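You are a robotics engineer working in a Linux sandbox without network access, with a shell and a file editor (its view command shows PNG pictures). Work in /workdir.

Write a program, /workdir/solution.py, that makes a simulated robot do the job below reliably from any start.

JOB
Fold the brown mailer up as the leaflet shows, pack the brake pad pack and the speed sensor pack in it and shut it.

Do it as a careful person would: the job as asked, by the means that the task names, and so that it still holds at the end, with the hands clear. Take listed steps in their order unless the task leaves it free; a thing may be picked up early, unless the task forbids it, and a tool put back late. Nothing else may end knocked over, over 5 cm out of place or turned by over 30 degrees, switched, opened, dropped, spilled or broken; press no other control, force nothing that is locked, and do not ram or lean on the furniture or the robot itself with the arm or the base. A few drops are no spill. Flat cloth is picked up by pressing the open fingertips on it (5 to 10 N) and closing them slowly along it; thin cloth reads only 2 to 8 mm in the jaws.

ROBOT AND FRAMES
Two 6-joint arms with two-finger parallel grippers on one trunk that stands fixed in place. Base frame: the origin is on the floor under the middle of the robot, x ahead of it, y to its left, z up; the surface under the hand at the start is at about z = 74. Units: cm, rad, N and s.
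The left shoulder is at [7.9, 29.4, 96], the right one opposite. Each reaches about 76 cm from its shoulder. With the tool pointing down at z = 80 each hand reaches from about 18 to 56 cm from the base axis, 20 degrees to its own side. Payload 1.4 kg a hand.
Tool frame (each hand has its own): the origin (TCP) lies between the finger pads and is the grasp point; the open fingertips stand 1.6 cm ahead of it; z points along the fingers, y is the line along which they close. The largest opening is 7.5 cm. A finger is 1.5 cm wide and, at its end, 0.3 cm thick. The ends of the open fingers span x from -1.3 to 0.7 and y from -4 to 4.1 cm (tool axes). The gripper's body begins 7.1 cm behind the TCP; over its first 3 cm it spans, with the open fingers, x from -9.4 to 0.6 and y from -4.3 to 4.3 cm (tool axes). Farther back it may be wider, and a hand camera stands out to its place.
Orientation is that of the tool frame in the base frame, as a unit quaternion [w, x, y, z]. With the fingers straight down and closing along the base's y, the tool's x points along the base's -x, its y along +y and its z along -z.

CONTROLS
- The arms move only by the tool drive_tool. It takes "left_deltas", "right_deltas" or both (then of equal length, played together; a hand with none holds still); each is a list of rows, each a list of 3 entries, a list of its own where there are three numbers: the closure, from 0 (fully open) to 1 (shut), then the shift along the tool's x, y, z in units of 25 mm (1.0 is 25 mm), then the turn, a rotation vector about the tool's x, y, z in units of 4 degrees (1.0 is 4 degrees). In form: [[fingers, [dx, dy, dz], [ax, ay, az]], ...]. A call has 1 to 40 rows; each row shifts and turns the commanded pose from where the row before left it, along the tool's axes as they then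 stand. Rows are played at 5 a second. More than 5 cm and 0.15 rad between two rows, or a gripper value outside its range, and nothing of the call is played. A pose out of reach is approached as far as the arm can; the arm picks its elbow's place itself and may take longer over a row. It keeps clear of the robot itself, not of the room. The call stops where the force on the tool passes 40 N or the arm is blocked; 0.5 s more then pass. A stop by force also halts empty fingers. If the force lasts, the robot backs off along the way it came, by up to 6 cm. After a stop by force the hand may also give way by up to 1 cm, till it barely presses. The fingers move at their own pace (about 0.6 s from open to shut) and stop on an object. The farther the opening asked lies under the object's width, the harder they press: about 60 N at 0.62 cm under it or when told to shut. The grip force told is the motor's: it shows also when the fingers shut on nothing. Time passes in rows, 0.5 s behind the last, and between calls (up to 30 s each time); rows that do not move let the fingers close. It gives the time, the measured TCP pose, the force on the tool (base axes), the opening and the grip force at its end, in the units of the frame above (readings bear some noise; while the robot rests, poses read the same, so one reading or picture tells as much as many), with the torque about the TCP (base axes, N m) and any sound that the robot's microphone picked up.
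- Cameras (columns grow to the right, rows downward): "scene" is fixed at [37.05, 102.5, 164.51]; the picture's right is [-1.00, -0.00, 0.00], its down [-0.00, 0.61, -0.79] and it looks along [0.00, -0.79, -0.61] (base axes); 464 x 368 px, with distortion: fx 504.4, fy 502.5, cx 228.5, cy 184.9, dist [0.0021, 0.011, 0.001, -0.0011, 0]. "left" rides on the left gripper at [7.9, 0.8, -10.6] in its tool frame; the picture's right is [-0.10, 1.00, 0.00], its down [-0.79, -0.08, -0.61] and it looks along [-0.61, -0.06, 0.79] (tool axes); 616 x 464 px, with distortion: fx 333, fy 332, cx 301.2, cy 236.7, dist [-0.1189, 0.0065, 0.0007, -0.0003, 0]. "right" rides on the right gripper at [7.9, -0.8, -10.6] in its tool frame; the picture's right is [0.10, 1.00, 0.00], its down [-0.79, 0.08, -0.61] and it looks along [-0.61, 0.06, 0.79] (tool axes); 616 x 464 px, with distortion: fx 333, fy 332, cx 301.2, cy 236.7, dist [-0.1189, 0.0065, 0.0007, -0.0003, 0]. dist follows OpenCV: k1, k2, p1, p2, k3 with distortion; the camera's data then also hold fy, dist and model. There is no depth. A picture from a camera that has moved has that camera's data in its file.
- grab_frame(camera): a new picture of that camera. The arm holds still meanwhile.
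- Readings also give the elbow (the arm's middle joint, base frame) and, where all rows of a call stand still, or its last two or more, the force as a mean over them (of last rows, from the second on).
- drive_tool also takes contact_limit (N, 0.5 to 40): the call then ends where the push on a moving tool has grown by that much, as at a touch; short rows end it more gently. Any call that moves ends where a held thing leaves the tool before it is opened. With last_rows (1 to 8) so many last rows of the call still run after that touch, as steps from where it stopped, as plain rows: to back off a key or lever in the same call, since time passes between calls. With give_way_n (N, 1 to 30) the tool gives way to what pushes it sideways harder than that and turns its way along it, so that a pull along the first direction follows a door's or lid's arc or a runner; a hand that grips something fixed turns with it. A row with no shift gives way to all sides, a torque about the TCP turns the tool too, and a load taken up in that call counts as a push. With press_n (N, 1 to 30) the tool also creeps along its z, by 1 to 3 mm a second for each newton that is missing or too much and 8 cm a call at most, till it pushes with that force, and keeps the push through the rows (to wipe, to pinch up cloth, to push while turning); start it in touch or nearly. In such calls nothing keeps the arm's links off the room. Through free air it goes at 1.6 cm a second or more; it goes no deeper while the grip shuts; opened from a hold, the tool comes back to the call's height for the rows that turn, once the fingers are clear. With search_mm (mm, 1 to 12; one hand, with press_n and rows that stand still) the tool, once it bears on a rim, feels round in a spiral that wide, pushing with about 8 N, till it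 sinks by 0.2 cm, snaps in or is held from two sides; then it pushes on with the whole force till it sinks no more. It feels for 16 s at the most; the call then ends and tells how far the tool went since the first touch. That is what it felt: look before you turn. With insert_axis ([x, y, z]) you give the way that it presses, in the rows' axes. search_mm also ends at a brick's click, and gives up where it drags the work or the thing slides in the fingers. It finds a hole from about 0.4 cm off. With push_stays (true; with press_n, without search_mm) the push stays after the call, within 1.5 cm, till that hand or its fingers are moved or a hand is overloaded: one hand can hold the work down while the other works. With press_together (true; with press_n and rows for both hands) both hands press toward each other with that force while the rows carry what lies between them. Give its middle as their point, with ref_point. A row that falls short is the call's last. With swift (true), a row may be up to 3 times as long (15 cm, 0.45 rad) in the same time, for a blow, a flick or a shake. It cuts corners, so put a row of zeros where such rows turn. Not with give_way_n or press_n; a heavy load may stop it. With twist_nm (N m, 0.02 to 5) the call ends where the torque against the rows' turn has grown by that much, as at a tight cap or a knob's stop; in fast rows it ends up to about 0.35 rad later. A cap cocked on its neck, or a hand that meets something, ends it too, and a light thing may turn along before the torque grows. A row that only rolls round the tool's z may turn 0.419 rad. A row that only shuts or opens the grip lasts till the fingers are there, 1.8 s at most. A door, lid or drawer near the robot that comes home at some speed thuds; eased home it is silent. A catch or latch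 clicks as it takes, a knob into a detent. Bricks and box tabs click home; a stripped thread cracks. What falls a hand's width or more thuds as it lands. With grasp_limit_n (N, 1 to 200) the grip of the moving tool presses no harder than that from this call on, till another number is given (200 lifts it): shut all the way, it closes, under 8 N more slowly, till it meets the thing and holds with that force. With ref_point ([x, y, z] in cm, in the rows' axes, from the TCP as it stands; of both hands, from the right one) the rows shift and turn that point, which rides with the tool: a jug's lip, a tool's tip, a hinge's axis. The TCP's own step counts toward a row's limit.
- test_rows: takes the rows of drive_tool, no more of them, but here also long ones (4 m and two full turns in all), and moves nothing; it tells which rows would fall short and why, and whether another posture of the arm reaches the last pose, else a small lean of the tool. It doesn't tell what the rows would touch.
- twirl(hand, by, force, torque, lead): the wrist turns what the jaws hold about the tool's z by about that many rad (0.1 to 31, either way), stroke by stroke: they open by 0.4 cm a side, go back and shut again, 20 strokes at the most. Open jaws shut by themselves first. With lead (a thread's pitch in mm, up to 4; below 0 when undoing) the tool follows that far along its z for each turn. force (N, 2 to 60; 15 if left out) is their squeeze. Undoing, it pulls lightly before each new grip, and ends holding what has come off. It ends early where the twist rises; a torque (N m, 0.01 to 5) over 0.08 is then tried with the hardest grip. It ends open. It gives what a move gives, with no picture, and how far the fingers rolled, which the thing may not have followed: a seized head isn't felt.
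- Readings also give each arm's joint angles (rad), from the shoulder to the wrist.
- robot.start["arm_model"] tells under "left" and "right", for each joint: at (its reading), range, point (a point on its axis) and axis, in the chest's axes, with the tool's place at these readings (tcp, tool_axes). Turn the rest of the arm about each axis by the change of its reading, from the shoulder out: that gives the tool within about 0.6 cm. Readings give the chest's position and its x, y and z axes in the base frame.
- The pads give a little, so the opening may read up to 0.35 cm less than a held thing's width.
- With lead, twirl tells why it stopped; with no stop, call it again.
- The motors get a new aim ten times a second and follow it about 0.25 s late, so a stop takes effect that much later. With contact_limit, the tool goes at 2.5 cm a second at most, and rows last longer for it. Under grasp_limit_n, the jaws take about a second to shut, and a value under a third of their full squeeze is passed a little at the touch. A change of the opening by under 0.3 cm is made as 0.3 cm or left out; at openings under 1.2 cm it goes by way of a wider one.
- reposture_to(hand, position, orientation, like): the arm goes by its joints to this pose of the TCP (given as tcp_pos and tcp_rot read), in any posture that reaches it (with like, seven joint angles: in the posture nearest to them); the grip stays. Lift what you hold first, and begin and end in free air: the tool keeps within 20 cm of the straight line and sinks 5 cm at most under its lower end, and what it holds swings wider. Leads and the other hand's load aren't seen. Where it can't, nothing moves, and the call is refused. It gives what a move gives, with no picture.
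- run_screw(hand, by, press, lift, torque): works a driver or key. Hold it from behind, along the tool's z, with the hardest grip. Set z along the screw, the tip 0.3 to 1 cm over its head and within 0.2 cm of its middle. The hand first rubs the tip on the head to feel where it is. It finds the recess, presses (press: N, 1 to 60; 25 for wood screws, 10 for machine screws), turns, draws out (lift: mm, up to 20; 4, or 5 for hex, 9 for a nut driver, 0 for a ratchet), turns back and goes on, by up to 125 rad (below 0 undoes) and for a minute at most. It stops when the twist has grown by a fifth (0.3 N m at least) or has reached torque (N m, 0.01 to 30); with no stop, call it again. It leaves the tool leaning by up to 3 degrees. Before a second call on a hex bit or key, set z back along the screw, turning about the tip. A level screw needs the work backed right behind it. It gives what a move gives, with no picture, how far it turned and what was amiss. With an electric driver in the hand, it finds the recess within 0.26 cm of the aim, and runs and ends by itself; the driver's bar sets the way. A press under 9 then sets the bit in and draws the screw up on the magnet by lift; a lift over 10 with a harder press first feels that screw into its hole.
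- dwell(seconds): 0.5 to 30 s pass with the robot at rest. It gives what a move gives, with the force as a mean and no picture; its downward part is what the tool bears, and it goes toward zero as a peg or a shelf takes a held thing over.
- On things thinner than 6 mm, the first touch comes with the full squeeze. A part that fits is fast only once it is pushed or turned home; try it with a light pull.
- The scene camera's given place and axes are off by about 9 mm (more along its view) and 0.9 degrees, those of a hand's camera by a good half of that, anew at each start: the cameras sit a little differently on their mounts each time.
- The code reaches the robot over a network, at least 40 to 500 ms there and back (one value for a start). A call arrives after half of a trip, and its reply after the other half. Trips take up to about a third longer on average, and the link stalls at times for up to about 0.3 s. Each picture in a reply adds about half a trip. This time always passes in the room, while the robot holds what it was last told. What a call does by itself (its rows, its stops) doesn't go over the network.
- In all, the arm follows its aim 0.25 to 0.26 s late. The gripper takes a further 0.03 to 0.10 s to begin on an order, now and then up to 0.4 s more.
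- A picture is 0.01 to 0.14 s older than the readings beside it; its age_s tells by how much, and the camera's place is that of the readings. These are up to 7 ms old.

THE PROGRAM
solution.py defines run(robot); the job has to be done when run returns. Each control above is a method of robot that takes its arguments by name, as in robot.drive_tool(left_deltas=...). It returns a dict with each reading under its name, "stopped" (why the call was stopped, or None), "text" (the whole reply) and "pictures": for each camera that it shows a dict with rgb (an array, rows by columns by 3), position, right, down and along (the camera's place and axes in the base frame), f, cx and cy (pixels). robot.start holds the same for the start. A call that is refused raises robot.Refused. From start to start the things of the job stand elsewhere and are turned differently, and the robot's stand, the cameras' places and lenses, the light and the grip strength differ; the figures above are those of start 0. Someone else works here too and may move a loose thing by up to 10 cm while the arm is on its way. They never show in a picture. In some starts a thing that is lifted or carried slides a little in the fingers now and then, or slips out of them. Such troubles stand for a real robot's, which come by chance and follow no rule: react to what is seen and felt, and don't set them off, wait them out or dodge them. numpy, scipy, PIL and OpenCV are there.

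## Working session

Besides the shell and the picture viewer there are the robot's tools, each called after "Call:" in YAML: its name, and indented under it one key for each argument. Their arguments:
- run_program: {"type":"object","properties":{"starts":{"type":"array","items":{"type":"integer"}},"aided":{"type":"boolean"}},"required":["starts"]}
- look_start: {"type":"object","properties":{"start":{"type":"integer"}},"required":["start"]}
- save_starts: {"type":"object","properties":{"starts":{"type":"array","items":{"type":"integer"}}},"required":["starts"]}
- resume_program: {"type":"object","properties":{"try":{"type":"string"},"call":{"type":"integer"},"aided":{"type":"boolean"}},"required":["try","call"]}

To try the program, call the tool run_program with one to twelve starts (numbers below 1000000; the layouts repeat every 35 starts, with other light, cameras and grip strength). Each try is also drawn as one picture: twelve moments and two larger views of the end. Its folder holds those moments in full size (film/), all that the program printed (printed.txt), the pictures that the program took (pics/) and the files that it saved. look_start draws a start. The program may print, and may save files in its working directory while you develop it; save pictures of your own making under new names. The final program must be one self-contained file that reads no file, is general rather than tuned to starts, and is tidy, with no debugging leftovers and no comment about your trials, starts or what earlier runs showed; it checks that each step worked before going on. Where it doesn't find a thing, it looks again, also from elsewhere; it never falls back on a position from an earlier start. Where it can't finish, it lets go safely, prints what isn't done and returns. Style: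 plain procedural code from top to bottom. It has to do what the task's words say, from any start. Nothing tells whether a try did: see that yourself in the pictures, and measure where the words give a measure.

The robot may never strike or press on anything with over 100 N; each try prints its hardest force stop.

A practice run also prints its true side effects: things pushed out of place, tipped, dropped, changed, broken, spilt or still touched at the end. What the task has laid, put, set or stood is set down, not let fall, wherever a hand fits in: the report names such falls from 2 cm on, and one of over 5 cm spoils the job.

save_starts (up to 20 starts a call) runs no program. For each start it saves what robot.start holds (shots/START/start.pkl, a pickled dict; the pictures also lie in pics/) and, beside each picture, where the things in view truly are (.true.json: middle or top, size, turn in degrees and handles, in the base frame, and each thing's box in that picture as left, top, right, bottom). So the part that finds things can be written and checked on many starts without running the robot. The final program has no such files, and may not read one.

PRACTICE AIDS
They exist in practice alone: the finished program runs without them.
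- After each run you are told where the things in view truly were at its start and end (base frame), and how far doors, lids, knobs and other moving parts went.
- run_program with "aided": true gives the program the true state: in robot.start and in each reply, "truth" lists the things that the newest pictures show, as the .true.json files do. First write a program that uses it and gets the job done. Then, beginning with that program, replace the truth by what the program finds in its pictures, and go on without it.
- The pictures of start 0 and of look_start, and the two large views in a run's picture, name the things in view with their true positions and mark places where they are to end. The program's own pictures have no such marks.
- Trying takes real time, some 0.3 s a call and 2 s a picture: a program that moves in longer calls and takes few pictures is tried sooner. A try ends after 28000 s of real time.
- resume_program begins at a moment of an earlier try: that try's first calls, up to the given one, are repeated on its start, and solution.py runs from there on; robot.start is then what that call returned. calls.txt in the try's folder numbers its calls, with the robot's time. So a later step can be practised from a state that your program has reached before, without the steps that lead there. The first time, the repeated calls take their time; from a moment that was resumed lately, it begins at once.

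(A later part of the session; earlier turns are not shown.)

Call:
resume_program:
  try: "058_start0"
  call: 495
  aided: true

```text
start 0: the program ran to its end; ended at 864 s after 134 calls; force stops 0; side effects: mailer left dust is still touched; picture: runs/065_start0/film.png
truly, at the start (base frame, cm): brown mailer middle [40.3, 8.5, 74.1], turned 168.0 degrees; brake pad pack middle [36.1, 30.3, 74.8], turned 172.0 degrees; brown mailer inside top [40.3, 8.1, 74.3], turned 168.0 degrees; speed sensor pack middle [41.0, -34.0, 74.8], turned -33.0 degrees; brown mailer lid middle [36.9, -8.1, 74.1], turned to -0.0 degrees (shut 90.0, open 0.0); brown mailer right lid wing middle [26.8, -6.1, 74.1], turned to 0.0 degrees (shut 90.0, open 0.0); brown mailer tuck flap middle [35.3, -16.0, 74.1], turned to -0.0 degrees (shut 90.0, open 0.0); brown mailer back wall middle [38.6, 0.1, 74.1], turned to -0.0 degrees (shut 90.0, open 0.0); brown mailer right front ear middle [30.8, 19.0, 74.1], turned to -0.0 degrees (shut 90.0, open 0.0); brown mailer right back ear middle [27.4, 2.5, 74.1], turned to 0.0 degrees (shut 90.0, open 0.0); brown mailer front wall middle [42.1, 16.8, 74.1], turned to 0.0 degrees (shut 90.0, open 0.0); brown mailer left lid wing middle [47.0, -10.3, 74.1], turned to 0.0 degrees (shut 90.0, open 0.0); brown mailer right outer wall middle [28.3, 10.9, 74.1], turned to -0.0 degrees (shut 90.0, open 0.0); brown mailer right wall top middle [25.2, 11.6, 74.1], turned to -0.0 degrees (shut 90.0, open 0.0); brown mailer right inner wall middle [22.1, 12.2, 74.1], turned to 0.0 degrees (shut 90.0, open 0.0); brown mailer left back ear middle [49.9, -2.1, 74.1], turned to 0.0 degrees (shut 90.0, open 0.0)
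truly, at the end (base frame, cm): brown mailer middle [19.0, -4.6, 74.0], turned -74.0 degrees; brake pad pack middle [36.1, 30.3, 74.8], turned 172.0 degrees; brown mailer inside top [19.4, -4.5, 74.3], turned -74.0 degrees; speed sensor pack middle [41.0, -34.0, 74.8], turned -33.0 degrees; brown mailer right lid wing middle [20.8, -11.4, 85.2], turned to 103.1 degrees (shut 90.0, open 0.0); brown mailer right wall top middle [20.3, -13.3, 80.3], turned to 82.7 degrees (shut 90.0, open 0.0); brown mailer right outer wall middle [21.0, -13.6, 77.4], turned to 89.6 degrees (shut 90.0, open 0.0); brown mailer left lid wing middle [17.5, 6.4, 85.1], turned to 3.8 degrees (shut 90.0, open 0.0); brown mailer tuck flap middle [16.7, -4.1, 92.7], turned to 1.5 degrees (shut 90.0, open 0.0); brown mailer lid middle [20.5, -3.5, 85.6], turned to 16.0 degrees (shut 90.0, open 0.0); brown mailer left wall top middle [15.3, 4.1, 79.2], turned to 84.0 degrees (shut 90.0, open 0.0); brown mailer back wall middle [23.7, -3.0, 78.0], turned to 90.7 degrees (shut 90.0, open 0.0); brown mailer left outer wall middle [15.8, 4.4, 76.3], turned to 89.5 degrees (shut 90.0, open 0.0); brown mailer left inner wall middle [16.0, 3.7, 76.5], turned to 95.3 degrees (shut 90.0, open 0.0)
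truly, parts that move: brown mailer lid turns from 90 (shut) to 0 (open) degrees: -0 at the start, -0.9 to 32.7 on the way, 16 at the end; brown mailer right lid wing turns from 90 (shut) to 0 (open) degrees: 0 at the start, -0.4 to 172 on the way, 103.1 at the end; brown mailer tuck flap turns from 90 (shut) to 0 (open) degrees: -0 at the start, -3 to 6.9 on the way, 1.5 at the end; brown mailer back wall turns from 90 (shut) to 0 (open) degrees: -0 at the start, -0 to 91.3 on the way, 90.7 at the end; brown mailer right front ear turns from 90 (shut) to 0 (open) degrees: -0 at the start, -0 to 89.5 on the way, 89.5 at the end; brown mailer right back ear turns from 90 (shut) to 0 (open) degrees: 0 at the start, 0 to 0 on the way, 0 at the end; brown mailer front wall turns from 90 (shut) to 0 (open) degrees: 0 at the start, 0 to 89.7 on the way, 89.7 at the end; brown mailer left lid wing turns from 90 (shut) to 0 (open) degrees: 0 at the start, -1.7 to 17.1 on the way, 3.8 at the end
[-2.    1.01 14.14] l tip [-1.19  3.54 16.27] pull [ -7  62  40  94 -12   4] F [0.17 2.6  9.7 ] op 4.71
t812   TRUE  [ 42.76   0.01 -89.76] e0.08 tuck=2
t814 [-2.    1.02 13.6 ] l tip [-1.48  3.47 15.06] pull [-15  42  41 103   2  27] F [1.42 7.62 7.9 ] op 3.53
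t814   TRUE  [ 42.83   0.01 -89.97] e0.08 tuck=6
t826   TRUE pinched [ 37.75   0.3  -73.72] e0.78 front=90 back=91 lid=15 tuck=2 fe+?=90 be+?=90 wing+=103 outer+=90 top+=83 inner+=96 fe-?=90 be-=90 wing-=7 outer-=90 top-=82 inner-=97
t826 MARK pinched call 587
t830 [-2.   -0.59 12.38] l tip [-2.15 -0.68 12.21] pull [ -3 -28 -13 -26  14  12] F [ 1.66  2.12 -3.1 ] op 3.56
t830   TRUE  [ 27.5   -1.51 -75.15] e0.08 lid=12
t832 [-2.   -1.88 10.83] l tip [-2.86 -2.99  9.58] pull [  1  21  10 -36  30 -21] F [0.7  0.63 4.5 ] op 3.56
t832   TRUE  [ 22.72  -2.9  -84.55] e0.07 
t837 [-2.   -2.61  9.46] l tip [-1.6  -2.69  9.74] pull [  5  53  20 130  12  -5] F [-4.57  1.13  9.  ] op 3.53
t837   TRUE  [ 24.82  -3.88 -85.44] e0.08 lid=33 tuck=-3 wing-=4
t838 [-2.   -3.02  8.28] l tip [-3.29 -3.74  6.34] pull [ -3  10   7 -42  26 -20] F [0.83 0.7  3.7 ] op 3.56
t838   TRUE  [ 18.42  -4.22 -73.51] e1.06 base=-7 lid=16 top-=84 inner-=95
t840 [-2.   -3.22  7.37] l tip [-2.74 -3.53  6.04] pull [ -9  18  13 -31  27 -18] F [1.01 1.68 6.6 ] op 3.56
t840   TRUE  [ 18.61  -4.46 -76.53] e1.82 base=-10 lid=17
t844 [-2.   -3.77  7.33] l tip [-2.96 -4.52  5.99] pull [  8 -29 -19  33 -20  13] F [-0.49 -1.32 -6.7 ] op 3.56
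t844   TRUE  [ 18.62  -4.47 -77.66] e1.86 wing-=4
t848 [-2.   -5.81  6.78] l tip [-3.57 -6.74  5.39] pull [  9 -26 -18  27 -19  15] F [ 0.42 -1.06 -6.5 ] op 7.04
t848   TRUE  [ 18.61  -4.47 -77.6 ] e1.88 
t850 [-2.   -6.03  5.96] l tip [-4.04 -7.08  3.87] pull [ 10  14 -20 -11 -21   1] F [-6.91 -4.03  1.8 ] op 7.04
t850   TRUE  [ 18.61  -4.47 -77.6 ] e1.88 
t852 [-2.   -6.08  4.95] l tip [-4.06 -7.08  3.82] pull [ 5 12 11  1 15 13] F [1.06 0.42 2.7 ] op 7.04
t852   TRUE  [ 18.61  -4.47 -77.6 ] e1.88 
t854 [-2.   -6.08  5.38] l tip [-2.13 -6.03  5.5 ] pull [  1 -24 -21 -31  17 -13] F [ 1.38  1.16 -4.7 ] op 7.04
t854   TRUE  [ 18.61  -4.47 -77.6 ] e1.88 
t858 [-2.   -6.08 13.38] l tip [-1.64 -5.92 13.58] pull [  3 -29 -18  36 -18  -1] F [-0.02 -0.41 -6.  ] op 7.04
t858   TRUE  [ 18.61  -4.47 -77.59] e1.89 
t864   TRUE shut [ 18.39  -4.4  -74.06] e1.13 base=-7 front=90 back=91 lid=16 fe+?=90 be+?=90 wing+=103 outer+=90 top+=83 inner+?=96 fe-?=90 be-=90 wing-=4 outer-=90 top-=84 inner-=95
t864 MARK shut call 629
```

```bash
cd /workdir; ls; ls runs | tail -15; wc -l src/*.py; cat exp.py; cat off.py
```

```text
cal0.pkl
cal10.pkl
cal_off.py
err0.pkl
err0.py
err1.py
exp.py
exp_a.py
exp_lift.py
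fit0.py
kin.py
kp.py
last.sh
lib0.py
mk.sh
mos.py
off.py
ov.py
pics
runs
shots
solution.py
src
start0
t.py
tips0.py
tips1.py
top.py
tr.py
v
051_start0
052_start0
053_start0
054_start0
055_start0
056_start0
057_start0
058_start0
059_start0
060_start0
061_start0
062_start0
063_start0
064_start0
065_start0
  278 src/a_arm.py
   46 src/b_cam.py
  124 src/c_calib.py
   91 src/d_model.py
  183 src/e_plan.py
  133 src/g_steps.py
  206 src/h_more.py
  141 src/i_lid.py
   82 src/x_dev.py
 1284 total
def run(robot):
    resume(robot,58,495)
    shut_lid(1); observe('shut'); mark('shut')
import glob
exec(compile(''.join(open(f).read() for f in sorted(glob.glob('/workdir/src/[a-w]_*.py'))+['/workdir/src/x_dev.py']),'all','exec'))
def play(aims,**o):
    for h,s in aims.items():
        a=S[h]; a['aim'],a['asked']=s[-1]; a['opening']=a['asked']; a['q']=S[h].get('last',a['aim']); a['lag']=np.zeros(6)
    S['reply']['t']+=.2*max(len(s) for s in aims.values())+.7
    return True
_af=against_friction
def against_friction(hand,route):
    S[hand]['last']=route[-1][0]; return _af(hand,route)
def settle(*a,**k): pass
def wait(s): pass
def peek(*a,**k): pass
def observe(*a,**k): pass
def mark(*a): pass
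def state(run,call):
    S.clear(); S.update(pickle.load(open(glob.glob('/workdir/runs/%03d_*/state_%d.pkl'%(run,call))[0],'rb'))); S['reply']={'t':0}; S['verbose']=0; S.pop('only',0); S.pop('cam',0)
    for h in HANDS: S[h]['force']=np.r_[S[h]['force'],0,0,0][:6]
_choose=choose
def choose(way,options,*a,**k):
    try: return _choose(way,options,*a,**k)
    except Hitch:
        if S.get('why',1):
            for h in HANDS: print(' why',h,'each',[len(rate(h,[s],options,999)) for s in way],'cum',[len(rate(h,way[:i+1],options,999)) for i in range(len(way))],'other',len(rate(OTHER[h],a[0],a[1],999)) if a and a[0] else '')
        raise
class Fake:
    n=0; start={'t':0}
    def grab_frame(s,**k): return {}
def resume(robot,run,call): state(run,call); S['robot']=Fake()
def peek(*a,**k): return S['box'],S['folds']
def rep(*a,**k): pass
class Planned(Exception): pass
def score_of(f,n=1):
    """scores of the first n plans that f makes"""
    global dev_plan
    import copy
    got=[]; old=dev_plan; keep=copy.deepcopy({k:v for k,v in S.items() if k!='robot'}); S['why']=0
    def dev_plan(p):
        got.append(p)
        if len(got)>=n: raise Planned
    try: f()
    except (Planned,Hitch): pass
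    dev_plan=old; S.pop('hold',None); S.update(keep)
    return got
def explain(hand,way,options,top=2):
    """per stop: joint room, body gap, card clearance (and which) for the best options"""
    res=[]
    for o in options:
        row=[]
        for s in in_room(dict(axes=o[0],shift=o[2] if len(o)>2 else np.zeros(3)),way):
            q,room=inverse(hand,s['tip']-TIP*s['R'][:,2],s['R'])
            row.append((q,(room-.03)/.15,(gap_to_body(hand,q)-.8-np.linalg.norm(s['force'])/8)/2.5,s))
        if min(min(r[1],r[2]) for r in row)<-1.5: continue
        cl=[clearance(*arm_balls(hand,r[0],r[3]['opening']),r[3]) for r in row]
        res.append((min(min(r[1],r[2],c) for r,c in zip(row,cl)),o,row,cl))
    for sc,o,row,cl in sorted(res,key=lambda r:-r[0])[:top]:
        out=[]
        for k,(r,c) in enumerate(zip(row,cl)):
            if min(r[1],r[2],c)<max(sc+.3,.5):
                if c<min(r[1],r[2]):
                    C,rad=arm_balls(hand,r[0],r[3]['opening']); at=r[3]; worst=(9,)
                    for n in list(PANELS):
                        if n in at.get('grip',()) or n in at.get('touch',()): continue
                        g=dict(gaps_to_card(to_mailer(C,at.get('box')),dict(S['folds'],**at.get('folds',{}))))[n]-rad
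                        if n in SWAYING: g=g-at.get('sway',.1)*np.maximum(C[:,2]-77,0)
                        g=g/np.where(np.arange(len(rad))<FINGERS,.5,1.3); i=g.argmin()
                        worst=min(worst,(g[i],n,'fing' if i<FINGERS else 'body' if i<FINGERS+14 else 'cam' if i<FINGERS+17 else 'arm'))
                    out.append('%d:%.1f %s'%(k,c,'/'.join(worst[1:]) if worst[0]<c+.05 else 'touched/table'))
                else: out.append('%d:%s%.1f'%(k,'joint' if r[1]<r[2] else 'chest',min(r[1],r[2]))+(' q%s'%r[0][3:].round(1) if r[1]<r[2] else ''))
        print(' %s %.2f %s |'%(hand,sc,ang(o[0])),'; '.join(out))
def why(f,top=2):
    global choose
    old=choose
    def choose(way,options,ow=None,oo=None,hands=HANDS):
        for h in hands: explain(h,way,options,top)
        if ow:
            print(' other:')
            for h in hands: explain(OTHER[h],ow,oo,1)
        raise Planned
    try: f()
    except Planned: pass
    choose=old
if __name__=='__main__':
    exec(open('exp.py').read()); t0=time.time(); run(Fake()); print('dry ok %.1fs cpu'%(time.time()-t0))
```

```bash
cd /workdir; cat src/i_lid.py; cat runs/065_start0/printed.txt | cut -c1-220
```

```text
def at_pack(x, y, yaw, height, **more):
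    """The stop of a hand over a pack that lies, in the mailer's frame, with its length along a heading."""
    return stop([x, y, 0.45 + height], turn("z", yaw - 90), **more)


def put_pack(name, place):
    pack = S["packs"][name]
    x, y, _ = to_mailer(np.array([pack["x"], pack["y"], TABLE]))
    width, plans = pack["size"][1], []
    for yaw in pack["yaw"] - S["box"][2] + np.array([0, 180]):
        take = [at_pack(x, y, yaw, 7, opening=JAW), at_pack(x, y, yaw, 1.3, opening=JAW, exact=0.25, grip=("pack",)),
                at_pack(x, y, yaw, 0.1, opening=JAW, step=0.3, grip=("pack",))]
        lift = [at_pack(x, y, yaw, 11, opening=width, grip=("pack",))]
        put = [at_pack(*place, 90, z, opening=width, grip=("pack",), touch=("base",), sway=0.03, exact=0.25) for z in (9, 1.3, 0.3)]
        leave = [dict(s, opening=width + 0.9) for s in put[::-1]]
        try:
            plans.append((choose(take + lift + put + leave, straddles([1, 0, 0], range(-40, 41, 5))), take, lift, put, leave))
        except Hitch:
            pass
    plan, take, lift, put, leave = max(plans, key=lambda p: p[0]["score"] - p[0]["cost"])
    hand = plan["hand"]
    follow(plan, take)
    jaws(hand, width - 0.5, 4)
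    rep(hand, 'gripped')
    del S["packs"][name]
    move(hand, [dict(s, opening=width - 0.5) for s in in_room(plan, lift)])
    rep(hand, 'lifted')
    S[hand]["load"] = 3.0
    put = [dict(s, opening=width - 0.5) for s in in_room(plan, put)]
    travel(hand, put[0])
    move(hand, put[1:])
    S[hand]["load"] = 0.0
    jaws(hand, width + 0.9, 3)
    move(hand, [dict(s, exact=0) for s in in_room(plan, leave[1:])])
    withdraw()


def on_tuck(out=0.0, down=0.0, **more):
    return riding("lid", [0, 21.2 + out, MID], {}, force=-down * UP, grip=("lid", "tuck"), sway=0.03, **more)


def at_wing(side, angle, opening, lid=None, down=0.0, out=0.0, **more):
    """The stop of a hand that has one fingertip on a wing's outer face and the other behind the lid."""
    name = "wing" + ("+" if side > 0 else "-")
    x, _, z = on_panel(name, [11.6 * side, 0, 0], dict(FLAT, **{name: angle}))
    folds = {name: np.clip(angle, S["folds"][name] * (angle < 90), 172), "lid": S["folds"]["lid"] if lid is None else lid}
    return riding("lid", [x + side * out, 17.8, z - opening / 2], folds, opening=opening, force=-down * UP, grip=(name, "lid"), sway=0.03, **more)


def wing_way(side):
    """The wing is swept round and pinched flat on the lid; and the way to let it go again."""
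    now = S["folds"]["wing" + ("+" if side > 0 else "-")]
    behind = [at_wing(side, now - 30, 3.0, out=out, exact=0.3 * (out == 0)) for out in (6, 0)]
    sweep = [at_wing(side, a, w, step=1) for a, w in ((20, 3), (50, 4), (80, 5.2), (105, 5.2), (130, 4.2)) if a > now]
    sweep[-1]["exact"] = 0.3
    pinch = [at_wing(side, 148, 2.2, step=0.6), at_wing(side, 172, 0.7, step=0.6), dict(at_wing(side, 172, 0.7), opening=0.0, pause=0.6)]
    return [dict(s, grip=()) for s in behind] + sweep + pinch, shifted(grips([-side, 0], [side * p for p in range(10, 61, 10)], 30 * side), [(0, 0, 0, 0)])


def wing_release(side, lid=None):
    name = "wing" + ("+" if side > 0 else "-")
    way = [at_wing(side, a, w, lid, step=1) for a, w in ((172, 0.7), (140, 3.6), (110, 5.2), (85, 5.2))] + [at_wing(side, 85, 5.2, lid, out=5)]
    return [dict(s, folds=dict(s["folds"], **{name: max(s["folds"][name], 96)})) for s in way]


def over_lid(lid, tuck, a, c, push=(0, 0), lean=0.0, gape=7.0, **more):
    """The stop of an open hand with one fingertip on the lid and one on the tuck, at distances from the crease between them.

    Where one of the distances is None, that finger stands off by the gape, and the hand leans as told.
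    """
    folds, apart = dict(S["folds"], lid=lid, tuck=tuck), turn("x", lean) @ [0, gape, 0]
    far = on_panel("lid", [0, 22.43 - a, 0], folds) if a else on_panel("tuck", [0, 22.43 + c, 0], folds) + apart
    near = on_panel("tuck", [0, 22.43 + c, 0], folds) if c else far - apart
    span = far - near
    return stop((far + near) / 2, turn("x", np.degrees(np.arctan2(span[2], span[1]))), np.linalg.norm(span), [0, push[0], -push[1]],
                folds={"lid": lid, "tuck": max(tuck, 0)}, grip=("lid", "tuck"), sway=0.0, **dict(dict(step=0.8), **more))


LEANING, PINCHED = 20, 120
HOME = np.array([43.0, 0.0, -90.0])


def at_home(way):
    return [dict(s, box=HOME) for s in way]


def bring_home(plan, held, then=None):
    """A hand that has a firm grip, at a stop, slides the mailer to where the hands work best."""
    observe("held")
    origin, B = box_frame(S["box"])
    tip, R = pose_of(plan["hand"])
    plan.update(axes=(B @ held["R"]).T @ R, shift=(B @ held["R"]).T @ (tip - origin - B @ held["tip"]))
    S["box"] = HOME.copy()
    then = then or held
    move(plan["hand"], in_room(plan, [dict(then, force=then["force"] / 4, exact=0.3), then]))


def shut_lid(side):
    way, options = wing_way(side)
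    reach = [on_tuck(7, opening=5), on_tuck(opening=5, exact=0.2), on_tuck(rows=4, pause=0.2)]
    holds = [dict(at_wing(side, 172, 0.7, lid, 8), opening=0.0) for lid in (None, LEANING)]
    holds[1]["folds"]["tuck"] = PINCHED
    leave = [dict(s, folds=dict(s["folds"], tuck=PINCHED)) for s in wing_release(side, LEANING)]
    holding = [dict(on_tuck(down=8), folds=s["folds"]) for s in way + holds[:1]] + [reach[0]] * (1 + len(leave))
    first = choose(at_home(way + holds + leave), options, at_home(holding) + reach,
                   shifted(grips([0, -1], [side * p for p in range(10, 61, 10)], 35 * side), [(-side * x, 0, 0, abs(x - 3) / 20) for x in (1, 3, 5)]))
    holder, hand = first["hand"], first["other"]["hand"]
    follow(first["other"], reach)
    bring_home(first["other"], on_tuck(down=8))
    follow(first, way)
    S["folds"].update(holds[0]["folds"])
    let_go(hand, 7, opening=5)
    bring_home(first, holds[0])
    way, options = wing_way(-side)
    way += wing_release(-side)
    follow(choose(way, options, hands=[hand]), way)
    observe('wing B'); mark('wing B')
    bring_home(first, holds[0], holds[1])
    S["folds"]["lid"] = LEANING
    behind = over_lid(LEANING, -25, None, 3.7, gape=3, exact=0.3)
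    sweep = [dict(behind, tip=behind["tip"] + [0, 1, 3], exact=0), behind]
    sweep += [over_lid(LEANING, tuck, None, 3.7, (0, down), 3, gape) for tuck, down, gape in ((15, 0, 3), (45, 1, 4.5), (70, 2, 5), (92, 3, 5))]
    sweep += [over_lid(LEANING, 108, None, 3.7, (1, 3), 3, 4.6, exact=0.3), over_lid(LEANING, PINCHED, 2.7, 3.7, (0, 2), exact=0.3)]
    swing = [over_lid(lid, PINCHED, 2.7, 3.7, (0, 2), exact=0.3) for lid in (33, 46, 56, 64, 70)]
    swing += [over_lid(73, 104, 2.7, 2.8, (0, 3), step=0.2), over_lid(77, 100, 2.7, None, (0, 4), 18, step=0.25)]
    swing += [over_lid(84, 96, 2.7, None, (0, 5), 15), over_lid(91, 88, 2.7, None, (0, 10), 15, pause=1), over_lid(88, 90, 2.7, None, lean=15)]
    swing.append(dict(swing[-1], tip=swing[-1]["tip"] + 8 * UP))
    free = {"wing" + ("+" if side > 0 else "-"): 96}
    plan = choose(sweep + [dict(s, folds=dict(s["folds"], **free)) for s in swing], shifted(straddles([0, 1, 0], range(-50, 51, 10)), [(-side * x, 0, 0, x / 20) for x in (0, 2)]),
                  holds[1:] * len(sweep), [(first["axes"], 0, first["shift"])], hands=[hand])
    observe('leaning')
    S['verbose']=3; S['only']=hand; S['cam']=('scene',hand)
    follow(plan, sweep)
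    move(holder, in_room(first, leave))
    withdraw([holder])
    S["folds"].update(free)
    observe('pinched'); S['plan']=plan; mark('pinched')
    move(hand, in_room(plan, swing))
    withdraw()
t713 plan right 0.86 tilt90 az-150 x[-0.5  0.9  0. ] | other [-3.  0.  0.] tilt90 az-40 x[-0.6 -0.8  0. ]
t726   TRUE held [ 40.6   -1.4  267.38] e0.08 front=89 back=89 fe+?=90 be+?=90 outer+=90 top+=83 inner+=97 fe-?=90 be-?=90 outer-=90 top-=82 inner-=97
t753   TRUE held [ 42.52   1.56 -94.44] e0.10 front=89 back=90 fe+=90 be+?=90 wing+=172 outer+=90 top+=83 inner+=97 fe-?=90 be-=90 outer-?=89 top-=82 inner-=97
t758 plan left 0.89 tilt90 az-30 x[0.5 0.9 0. ] 
t781   TRUE wing B [ 41.59   0.33 -85.55] e0.07 front?=90 back=91 fe+=90 be+?=90 wing+=172 outer+=90 top+=83 inner+=97 fe-?=90 be-=90 wing-=15 outer-=90 top-=82 inner-?=97
t781 MARK wing B call 543
t781   TRUE held [ 41.59   0.33 -85.55] e0.07 front?=90 back=91 fe+=90 be+?=90 wing+=172 outer+=90 top+=83 inner+=97 fe-?=90 be-=90 wing-=15 outer-=90 top-=82 inner-?=97
t786 plan left 0.14 tilt30 az0 x[-0.9  0.  -0.5] | other [ 1.55 -0.24 -0.25] tilt91 az-149 x[-0.5  0.9  0.1]
t786   TRUE leaning [ 42.7    0.03 -90.55] e0.08 front?=91 back=91 lid=18 fe+=90 be+?=90 wing+=172 outer+=90 top+=83 inner+=96 fe-?=90 be-=90 wing-=13 outer-=90 top-=82 inner-?=97
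t801 [-2.    3.62 19.9 ] l tip [-1.9   3.58 19.78] pull [ -5 -36   9 -27 -17  14] F [ 4.   10.04  1.2 ] op 2.98
t801   TRUE  [ 42.8    0.03 -90.6 ] e0.07 front=90 wing-=7
t803 [-2.    1.16 19.39] l tip [-1.76  2.31 19.59] pull [ -9 -31  16  12   9  24] F [ 4.96 13.25  1.5 ] op 2.94
t803   TRUE  [ 42.8    0.04 -90.61] e0.07 lid=20 tuck=3
t805 [-2.    0.63 18.  ] l tip [-1.68  2.58 19.35] pull [-15 -12  33  30 -32  24] F [ 3.37 12.84  5.  ] op 4.5
t805   TRUE  [ 42.75   0.02 -90.2 ] e0.08 lid=22 tuck=6
t807 [-2.    0.49 16.46] l tip [-1.23  3.08 17.94] pull [-15  47  29  75 -25  24] F [0.05 4.8  6.9 ] op 5.08
t807   TRUE  [ 42.75   0.   -89.76] e0.07 lid=24
t809 [-2.    0.72 15.06] l tip [-1.29  2.99 17.33] pull [-12  66  45 104 -21   8] F [1.16 3.81 9.1 ] op 5.05
t809   TRUE  [ 42.77   0.   -89.7 ] e0.07 
t812 [-2.    1.01 14.14] l tip [-1.19  3.54 16.27] pull [ -7  62  40  94 -12   4] F [0.17 2.6  9.7 ] op 4.71
t812   TRUE  [ 42.76   0.01 -89.76] e0.08 tuck=2
t814 [-2.    1.02 13.6 ] l tip [-1.48  3.47 15.06] pull [-15  42  41 103   2  27] F [1.42 7.62 7.9 ] op 3.53
t814   TRUE  [ 42.83   0.01 -89.97] e0.08 tuck=6
t826   TRUE pinched [ 37.75   0.3  -73.72] e0.78 front=90 back=91 lid=15 tuck=2 fe+?=90 be+?=90 wing+=103 outer+=90 top+=83 inner+=96 fe-?=90 be-=90 wing-=7 outer-=90 top-=82 inner-=97
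t826 MARK pinched call 587
t830 [-2.   -0.59 12.38] l tip [-2.15 -0.68 12.21] pull [ -3 -28 -13 -26  14  12] F [ 1.66  2.12 -3.1 ] op 3.56
t830   TRUE  [ 27.5   -1.51 -75.15] e0.08 lid=12
t832 [-2.   -1.88 10.83] l tip [-2.86 -2.99  9.58] pull [  1  21  10 -36  30 -21] F [0.7  0.63 4.5 ] op 3.56
t832   TRUE  [ 22.72  -2.9  -84.55] e0.07 
t837 [-2.   -2.61  9.46] l tip [-1.6  -2.69  9.74] pull [  5  53  20 130  12  -5] F [-4.57  1.13  9.  ] op 3.53
t837   TRUE  [ 24.82  -3.88 -85.44] e0.08 lid=33 tuck=-3 wing-=4
t838 [-2.   -3.02  8.28] l tip [-3.29 -3.74  6.34] pull [ -3  10   7 -42  26 -20] F [0.83 0.7  3.7 ] op 3.56
t838   TRUE  [ 18.42  -4.22 -73.51] e1.06 base=-7 lid=16 top-=84 inner-=95
t840 [-2.   -3.22  7.37] l tip [-2.74 -3.53  6.04] pull [ -9  18  13 -31  27 -18] F [1.01 1.68 6.6 ] op 3.56
t840   TRUE  [ 18.61  -4.46 -76.53] e1.82 base=-10 lid=17
t844 [-2.   -3.77  7.33] l tip [-2.96 -4.52  5.99] pull [  8 -29 -19  33 -20  13] F [-0.49 -1.32 -6.7 ] op 3.56
t844   TRUE  [ 18.62  -4.47 -77.66] e1.86 wing-=4
t848 [-2.   -5.81  6.78] l tip [-3.57 -6.74  5.39] pull [  9 -26 -18  27 -19  15] F [ 0.42 -1.06 -6.5 ] op 7.04
t848   TRUE  [ 18.61  -4.47 -77.6 ] e1.88 
t850 [-2.   -6.03  5.96] l tip [-4.04 -7.08  3.87] pull [ 10  14 -20 -11 -21   1] F [-6.91 -4.03  1.8 ] op 7.04
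t850   TRUE  [ 18.61  -4.47 -77.6 ] e1.88 
t852 [-2.   -6.08  4.95] l tip [-4.06 -7.08  3.82] pull [ 5 12 11  1 15 13] F [1.06 0.42 2.7 ] op 7.04
t852   TRUE  [ 18.61  -4.47 -77.6 ] e1.88 
t854 [-2.   -6.08  5.38] l tip [-2.13 -6.03  5.5 ] pull [  1 -24 -21 -31  17 -13] F [ 1.38  1.16 -4.7 ] op 7.04
t854   TRUE  [ 18.61  -4.47 -77.6 ] e1.88 
t858 [-2.   -6.08 13.38] l tip [-1.64 -5.92 13.58] pull [  3 -29 -18  36 -18  -1] F [-0.02 -0.41 -6.  ] op 7.04
t858   TRUE  [ 18.61  -4.47 -77.59] e1.89 
t864   TRUE shut [ 18.39  -4.4  -74.06] e1.13 base=-7 front=90 back=91 lid=16 fe+?=90 be+?=90 wing+=103 outer+=90 top+=83 inner+?=96 fe-?=90 be-=90 wing-=4 outer-=90 top-=84 inner-=95
t864 MARK shut call 629
```

```bash
cd /workdir; cat src/a_arm.py
```

```text
import cv2
import numpy as np
from scipy.optimize import least_squares
from scipy.spatial.transform import Rotation

TABLE = 74.0
HANDS = ("left", "right")
SIDE = {"left": 1, "right": -1}
OTHER = {"left": "right", "right": "left"}
DOWN = np.diag([-1.0, 1.0, -1.0])
TIP = 1.6
JAW = 7.5
BACKLASH = np.array([3.2, 1.5, 0.5, 3.3, 3.3, 4.5]) * 1e-3
DRAG_UP = np.array([6.0, 23.0, 13.0, 22.0, 19.0, 19.0]) * 1e-3
DRAG_DOWN = np.array([6.0, 29.0, 20.0, 24.0, 20.0, 19.0]) * 1e-3
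STIFFNESS = np.array([80.0, 80.0, 80.0, 10.0, 10.0, 10.0])
# An arm's errors: joint offsets, camera shift and turn, sag of four joints, shoulder shift and turn.
ERROR_MEAN = np.r_[np.zeros(12), 0.008, 0.009, 0.011, -0.005, np.zeros(6)]
ERROR_SPREAD = np.r_[0.012, 0.02, 0.02, 0.035, 0.035, 0.04, [0.5] * 3, [0.008] * 3, [0.006] * 4, [0.25] * 3, [0.006] * 3]

S = {}


class Hitch(Exception):
    """A step could not be done this time."""


# ---------------------------------------------------------------- geometry

def turn(axis, degrees):
    return Rotation.from_euler(axis, degrees, degrees=True).as_matrix()


def spin(vector):
    return cv2.Rodrigues(np.asarray(vector, float))[0]


def unspin(R):
    return Rotation.from_matrix(R).as_rotvec()


def unit(v):
    v = np.asarray(v, float)
    return v / np.linalg.norm(v)


def frame(z, x):
    z = unit(z)
    x = unit(np.asarray(x, float) - z * np.dot(x, z))
    return np.c_[x, np.cross(z, x), z]


def wrap(degrees):
    return (degrees + 180.0) % 360.0 - 180.0


# ---------------------------------------------------------------- the arms

def about(axis, angle):
    """The turn about one of the three axes, for any number of angles."""
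    R = np.zeros(np.shape(angle) + (3, 3))
    a, b = (axis + 1) % 3, (axis + 2) % 3
    R[..., axis, axis] = 1
    R[..., a, a] = R[..., b, b] = np.cos(angle)
    R[..., b, a] = np.sin(angle)
    R[..., a, b] = -R[..., b, a]
    return R


def links(hand, q):
    """The shoulder, the elbow, the forearm's end and the wrist, for any number of postures."""
    slopes = np.stack([0 * q[..., 0] + np.pi / 2, q[..., 1], q[..., 1] + q[..., 2] - 0.2402, q[..., 1:4].sum(-1)])
    lengths = np.array([2, 26.4, 25.22, 7.4]).reshape((4,) + (1,) * (q.ndim - 1))
    out, up = np.cumsum(lengths * np.sin(slopes), 0), np.cumsum(lengths * np.cos(slopes), 0)
    return np.stack([6 + out * np.cos(q[..., 0]), 30 * SIDE[hand] + out * np.sin(q[..., 0]), 96 + up], -1)


def forward(hand, q):
    """The TCP's pose at the given joint angles, as the robot reckons it."""
    R = about(2, q[..., 0]) @ about(1, q[..., 1:4].sum(-1) - np.pi) @ about(0, q[..., 4]) @ about(2, q[..., 5]) @ DOWN
    return links(hand, q)[3] + 16.63 * R[..., 2] + 4.4 * R[..., 0], R


def inverse(hand, p, R):
    """The joint angles for poses, and the room that is left to the nearest limit (below 0: out of reach)."""
    w = p - 16.63 * R[..., 2] - 4.4 * R[..., 0] - [6, 30 * SIDE[hand], 96]
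    yaw = np.arctan2(w[..., 1], w[..., 0])
    M = about(2, -yaw) @ R @ DOWN
    pitch, roll = np.arctan2(M[..., 0, 2], M[..., 2, 2]), np.arctan2(M[..., 1, 0], M[..., 1, 1])
    lean = -np.arcsin(np.clip(M[..., 1, 2], -1, 1))
    out, up = np.hypot(w[..., 0], w[..., 1]) - 2 + 7.4 * np.sin(pitch), w[..., 2] + 7.4 * np.cos(pitch)
    span = np.hypot(out, up)
    bend = np.arccos(np.clip((span ** 2 - 26.4 ** 2 - 25.22 ** 2) / (2 * 26.4 * 25.22), -1, 1))
    shoulder = np.arctan2(out, up) - np.arctan2(25.22 * np.sin(bend), 26.4 + 25.22 * np.cos(bend))
    elbow = bend + 0.2402
    q = np.stack([yaw, shoulder, elbow, pitch - shoulder - elbow + np.pi, lean, roll], -1)
    return q, np.min([(51.62 - span) / 10, 1.536 - abs(q[..., 3]), 1.536 - abs(lean), 2.06 - abs(roll), 3.05 - elbow], 0)


def deflection(q, errors):
    """How far the links stand from what the motors read: offsets, and sag under their own weight."""
    pitch = q[1] + q[2] + q[3] - np.pi
    wrist = -np.sin(pitch) * (7.4 + 5.6 * np.cos(q[4]))
    elbow = wrist + 50.4 * np.sin(q[1] + q[2] - 0.2402)
    shoulder = elbow + 92.4 * np.sin(q[1])
    load = np.array([shoulder / 100, elbow / 50, wrist / 10, np.sin(q[4]) * np.cos(pitch)])
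    return errors[:6] + np.r_[0, errors[12:16] * load, 0]


def true_pose(hand, q, lag=0.0, errors=None):
    errors = S[hand]["errors"] if errors is None else errors
    p, R = forward(hand, q + deflection(q, errors) - BACKLASH * lag)
    foot, lean = np.array([6, 30 * SIDE[hand], 92.0]), spin(errors[19:22])
    return foot + lean @ (p - foot) + errors[16:19], lean @ R


def joints_for(hand, p, R):
    """The motor angles that truly bring the TCP to a pose, and the room left to the limits."""
    errors = S[hand]["errors"]
    foot, lean = np.array([6, 30 * SIDE[hand], 92.0]), spin(errors[19:22])
    q, room = inverse(hand, foot + lean.T @ (p - errors[16:19] - foot), lean.T @ R)
    q = q - deflection(q - deflection(q, errors), errors)
    return q, min(room, 1.536 - abs(q[3]), 1.536 - abs(q[4]), 2.06 - abs(q[5]))


def jacobian(hand, q):
    p, R = forward(hand, q)
    moved = [forward(hand, q + 1e-5 * e) for e in np.eye(6)]
    return np.array([np.r_[a - p, unspin(B @ R.T)] for a, B in moved]).T / 1e-5


def effort(hand, q, force):
    """How far the motors have to aim beyond q for the fingertips to push with a force."""
    if not np.any(force):
        return np.zeros(6)
    moment = np.cross(TIP * forward(hand, q)[1][:, 2], force[:3]) + 100 * force[3:]
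    return jacobian(hand, q).T @ np.r_[force[:3], moment] / 100 / STIFFNESS


def take_readings(reply):
    S["reply"] = reply
    S["clicks"] = S.get("clicks", 0) + str(reply.get("heard")).count("click")
    for hand in HANDS:
        arm, j, side = S[hand], reply[hand + "_joint angles"], SIDE[hand]
        arm["q"] = np.array([-side * j[0], j[1], j[3], j[4], side * (j[5] - np.pi / 2), side * j[6]])
        arm["opening"] = reply[hand + "_opening"]
        arm.setdefault("aim", arm["q"].copy())
        arm.setdefault("asked", arm["opening"])
        pull = arm["aim"] - arm["q"] - effort(hand, arm["q"], arm["force"])
        arm["lag"] = np.clip(pull / np.where(pull > 0, DRAG_UP, DRAG_DOWN), -1, 1)


def set_up(robot):
    S.clear()
    S.update(robot=robot, folds=dict(FLAT), packs={}, sounds=[])
    for hand in HANDS:
        S[hand] = {"errors": ERROR_MEAN.copy(), "force": np.zeros(6)}
    take_readings(robot.start)


def pose_of(hand):
    """Where the fingertips truly are, and the tool's axes."""
    p, R = true_pose(hand, S[hand]["q"], S[hand]["lag"])
    return p + TIP * R[:, 2], R


def play(aims, **options):
    """Plays, for each hand named, a list of (motor aim, opening). Says whether all of it was played."""
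    count = max(len(steps) for steps in aims.values())
    steps = {hand: [(S[hand]["aim"], None)] + list(s) + [s[-1]] * (count - len(s)) for hand, s in aims.items()}
    rows, ends = {hand: [] for hand in aims}, {hand: [] for hand in aims}
    for k in range(count):
        parts = 1
        for hand, s in steps.items():
            (p0, R0), (p1, R1) = forward(hand, s[k][0]), forward(hand, s[k + 1][0])
            parts = max(parts, int(max(np.linalg.norm(p1 - p0) / 4.6, np.linalg.norm(unspin(R0.T @ R1)) / 0.14)) + 1)
        for hand, s in steps.items():
            between, closure = np.linspace(s[k][0], s[k + 1][0], parts + 1), float(np.clip(1 - s[k + 1][1] / JAW, 0, 1))
            for q0, q1 in zip(between[:-1], between[1:]):
                (p0, R0), (p1, R1) = forward(hand, q0), forward(hand, q1)
                rows[hand].append([closure, (R0.T @ (p1 - p0) / 2.5).tolist(), (np.degrees(unspin(R0.T @ R1)) / 4).tolist()])
                ends[hand].append((q1, s[k + 1][1]))
    total = len(next(iter(rows.values())))
    for first in range(0, total, 40):
        last = min(first + 40, total) - 1
        reply = S["robot"].drive_tool(**{hand + "_deltas": rows[hand][first:last + 1] for hand in rows}, **options)
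        for hand in rows:
            S[hand]["aim"], S[hand]["asked"] = ends[hand][last]
        take_readings(reply)
        dev_reply(reply)
        if reply["stopped"] or "out of reach" in reply["text"]:
            idle = {hand: [(S[hand]["aim"], S[hand]["asked"])] for hand in HANDS if hand not in rows and S[hand]["force"].any()}
            S["slipped"] = "left the tool" in (reply["stopped"] or "")
            for hand in HANDS if reply["stopped"] else rows:
                S[hand].update(aim=S[hand]["q"].copy(), force=S[hand]["force"] * (S["slipped"] and hand in idle))
            if S["slipped"] and idle:
                play(idle)
            return False
    return True


def within_limits(q):
    return np.clip(q, [-2.5, -1.5, 0.27, -1.53, -1.53, -2.05], [2.5, 2.05, 3.04, 1.53, 1.53, 2.05])


def against_friction(hand, route):
    """For a route of (posture, opening, force), motor aims that lead each joint by its friction and its load."""
    arm = S[hand]
    lag, before, aims = arm["lag"], arm["q"], []
    for q, opening, force in route:
        lag = np.clip(lag + (q - before) / 0.003, -1, 1)
        before, arm["force"] = q, force
        lead = lag * (np.where(lag > 0, DRAG_UP, DRAG_DOWN) + BACKLASH) + effort(hand, q, force)
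        aims.append((within_limits(q + lead), opening))
    return aims


def stop(tip, R=np.eye(3), opening=0.0, force=(0, 0, 0), step=1.5, exact=0.0, **more):
    """A point on a hand's way: step is its pace there in cm a row, exact how near it has to come."""
    return dict(tip=np.asarray(tip, float), R=R, opening=opening, force=np.r_[force, 0, 0, 0.0][:6], step=step, exact=exact, **more)


def route_through(hand, way):
    route, last = [], stop(*pose_of(hand), opening=S[hand]["asked"], force=S[hand]["force"])
    for goal in way:
        swing = unspin(last["R"].T @ goal["R"])
        rows = max(np.linalg.norm(goal["tip"] - last["tip"]) / goal["step"], np.linalg.norm(swing) / min(0.13, 0.1 * goal["step"]),
                   np.linalg.norm(goal["force"] - last["force"]) / 3, abs(goal["opening"] - last["opening"]) / goal["step"] / 1.5)
        rows = goal.get("rows", int(rows) + 1)
        for t in np.arange(1, rows + 1) / rows:
            tip, opening, force = [last[key] + (goal[key] - last[key]) * t for key in ("tip", "opening", "force")]
            R = last["R"] @ spin(swing * t)
            q, room = joints_for(hand, tip - TIP * R[:, 2], R)
            if room < -0.1:
                raise Hitch("a pose is out of the %s arm's reach" % hand)
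            route.append((q, opening, force))
        last = goal
    return route


def move(hand, way, **options):
    """Takes the fingertips along a way of stops. Says whether nothing stopped them."""
    first = 0
    for k, goal in enumerate(way):
        if goal["exact"] or goal.get("pause") or S.get('verbose',0)>1 or k == len(way) - 1:
            for _ in range(3):
                aims = against_friction(hand, route_through(hand, way[first:k + 1]))
                if play({hand: aims + aims[-1:] * int(goal.get("pause", 0) / 0.2)}, **options):
                    break
                if not S["slipped"] or first < k:
                    return False
            if goal["exact"]:
                settle(hand, goal)
            dev_stop(hand, goal)
            if np.linalg.norm(pose_of(hand)[0] - goal["tip"]) > goal.get("near", 99):
                return False
            first = k + 1
    return True


def settle(hand, goal, tries=4):
    """Corrects each joint by what it still misses."""
    arm = S[hand]
    wanted = joints_for(hand, goal["tip"] - TIP * goal["R"][:, 2], goal["R"])[0]
    for _ in range(tries):
        if not goal["exact"] < np.linalg.norm(pose_of(hand)[0] - goal["tip"]) < goal.get("mend", 1.2):
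            break
        miss = wanted - (arm["q"] - BACKLASH * arm["lag"])
        drag = np.where(miss > 0, DRAG_UP, -DRAG_DOWN)
        rest = arm["q"] + effort(hand, arm["q"], arm["force"])
        aim = np.where((arm["aim"] - rest) / drag > 0.4, arm["aim"] + miss, rest + miss + 0.8 * drag)
        aim = np.where(np.abs(miss) > [0.0012, 0.0015, 0.0015, 0.003, 0.004, 0.01], aim, arm["aim"])
        if not play({hand: [(within_limits(aim), arm["asked"])]}):
            break


def jaws(hand, opening, rows=2, **options):
    play({hand: [(S[hand]["aim"], opening)] * rows}, **options)
```

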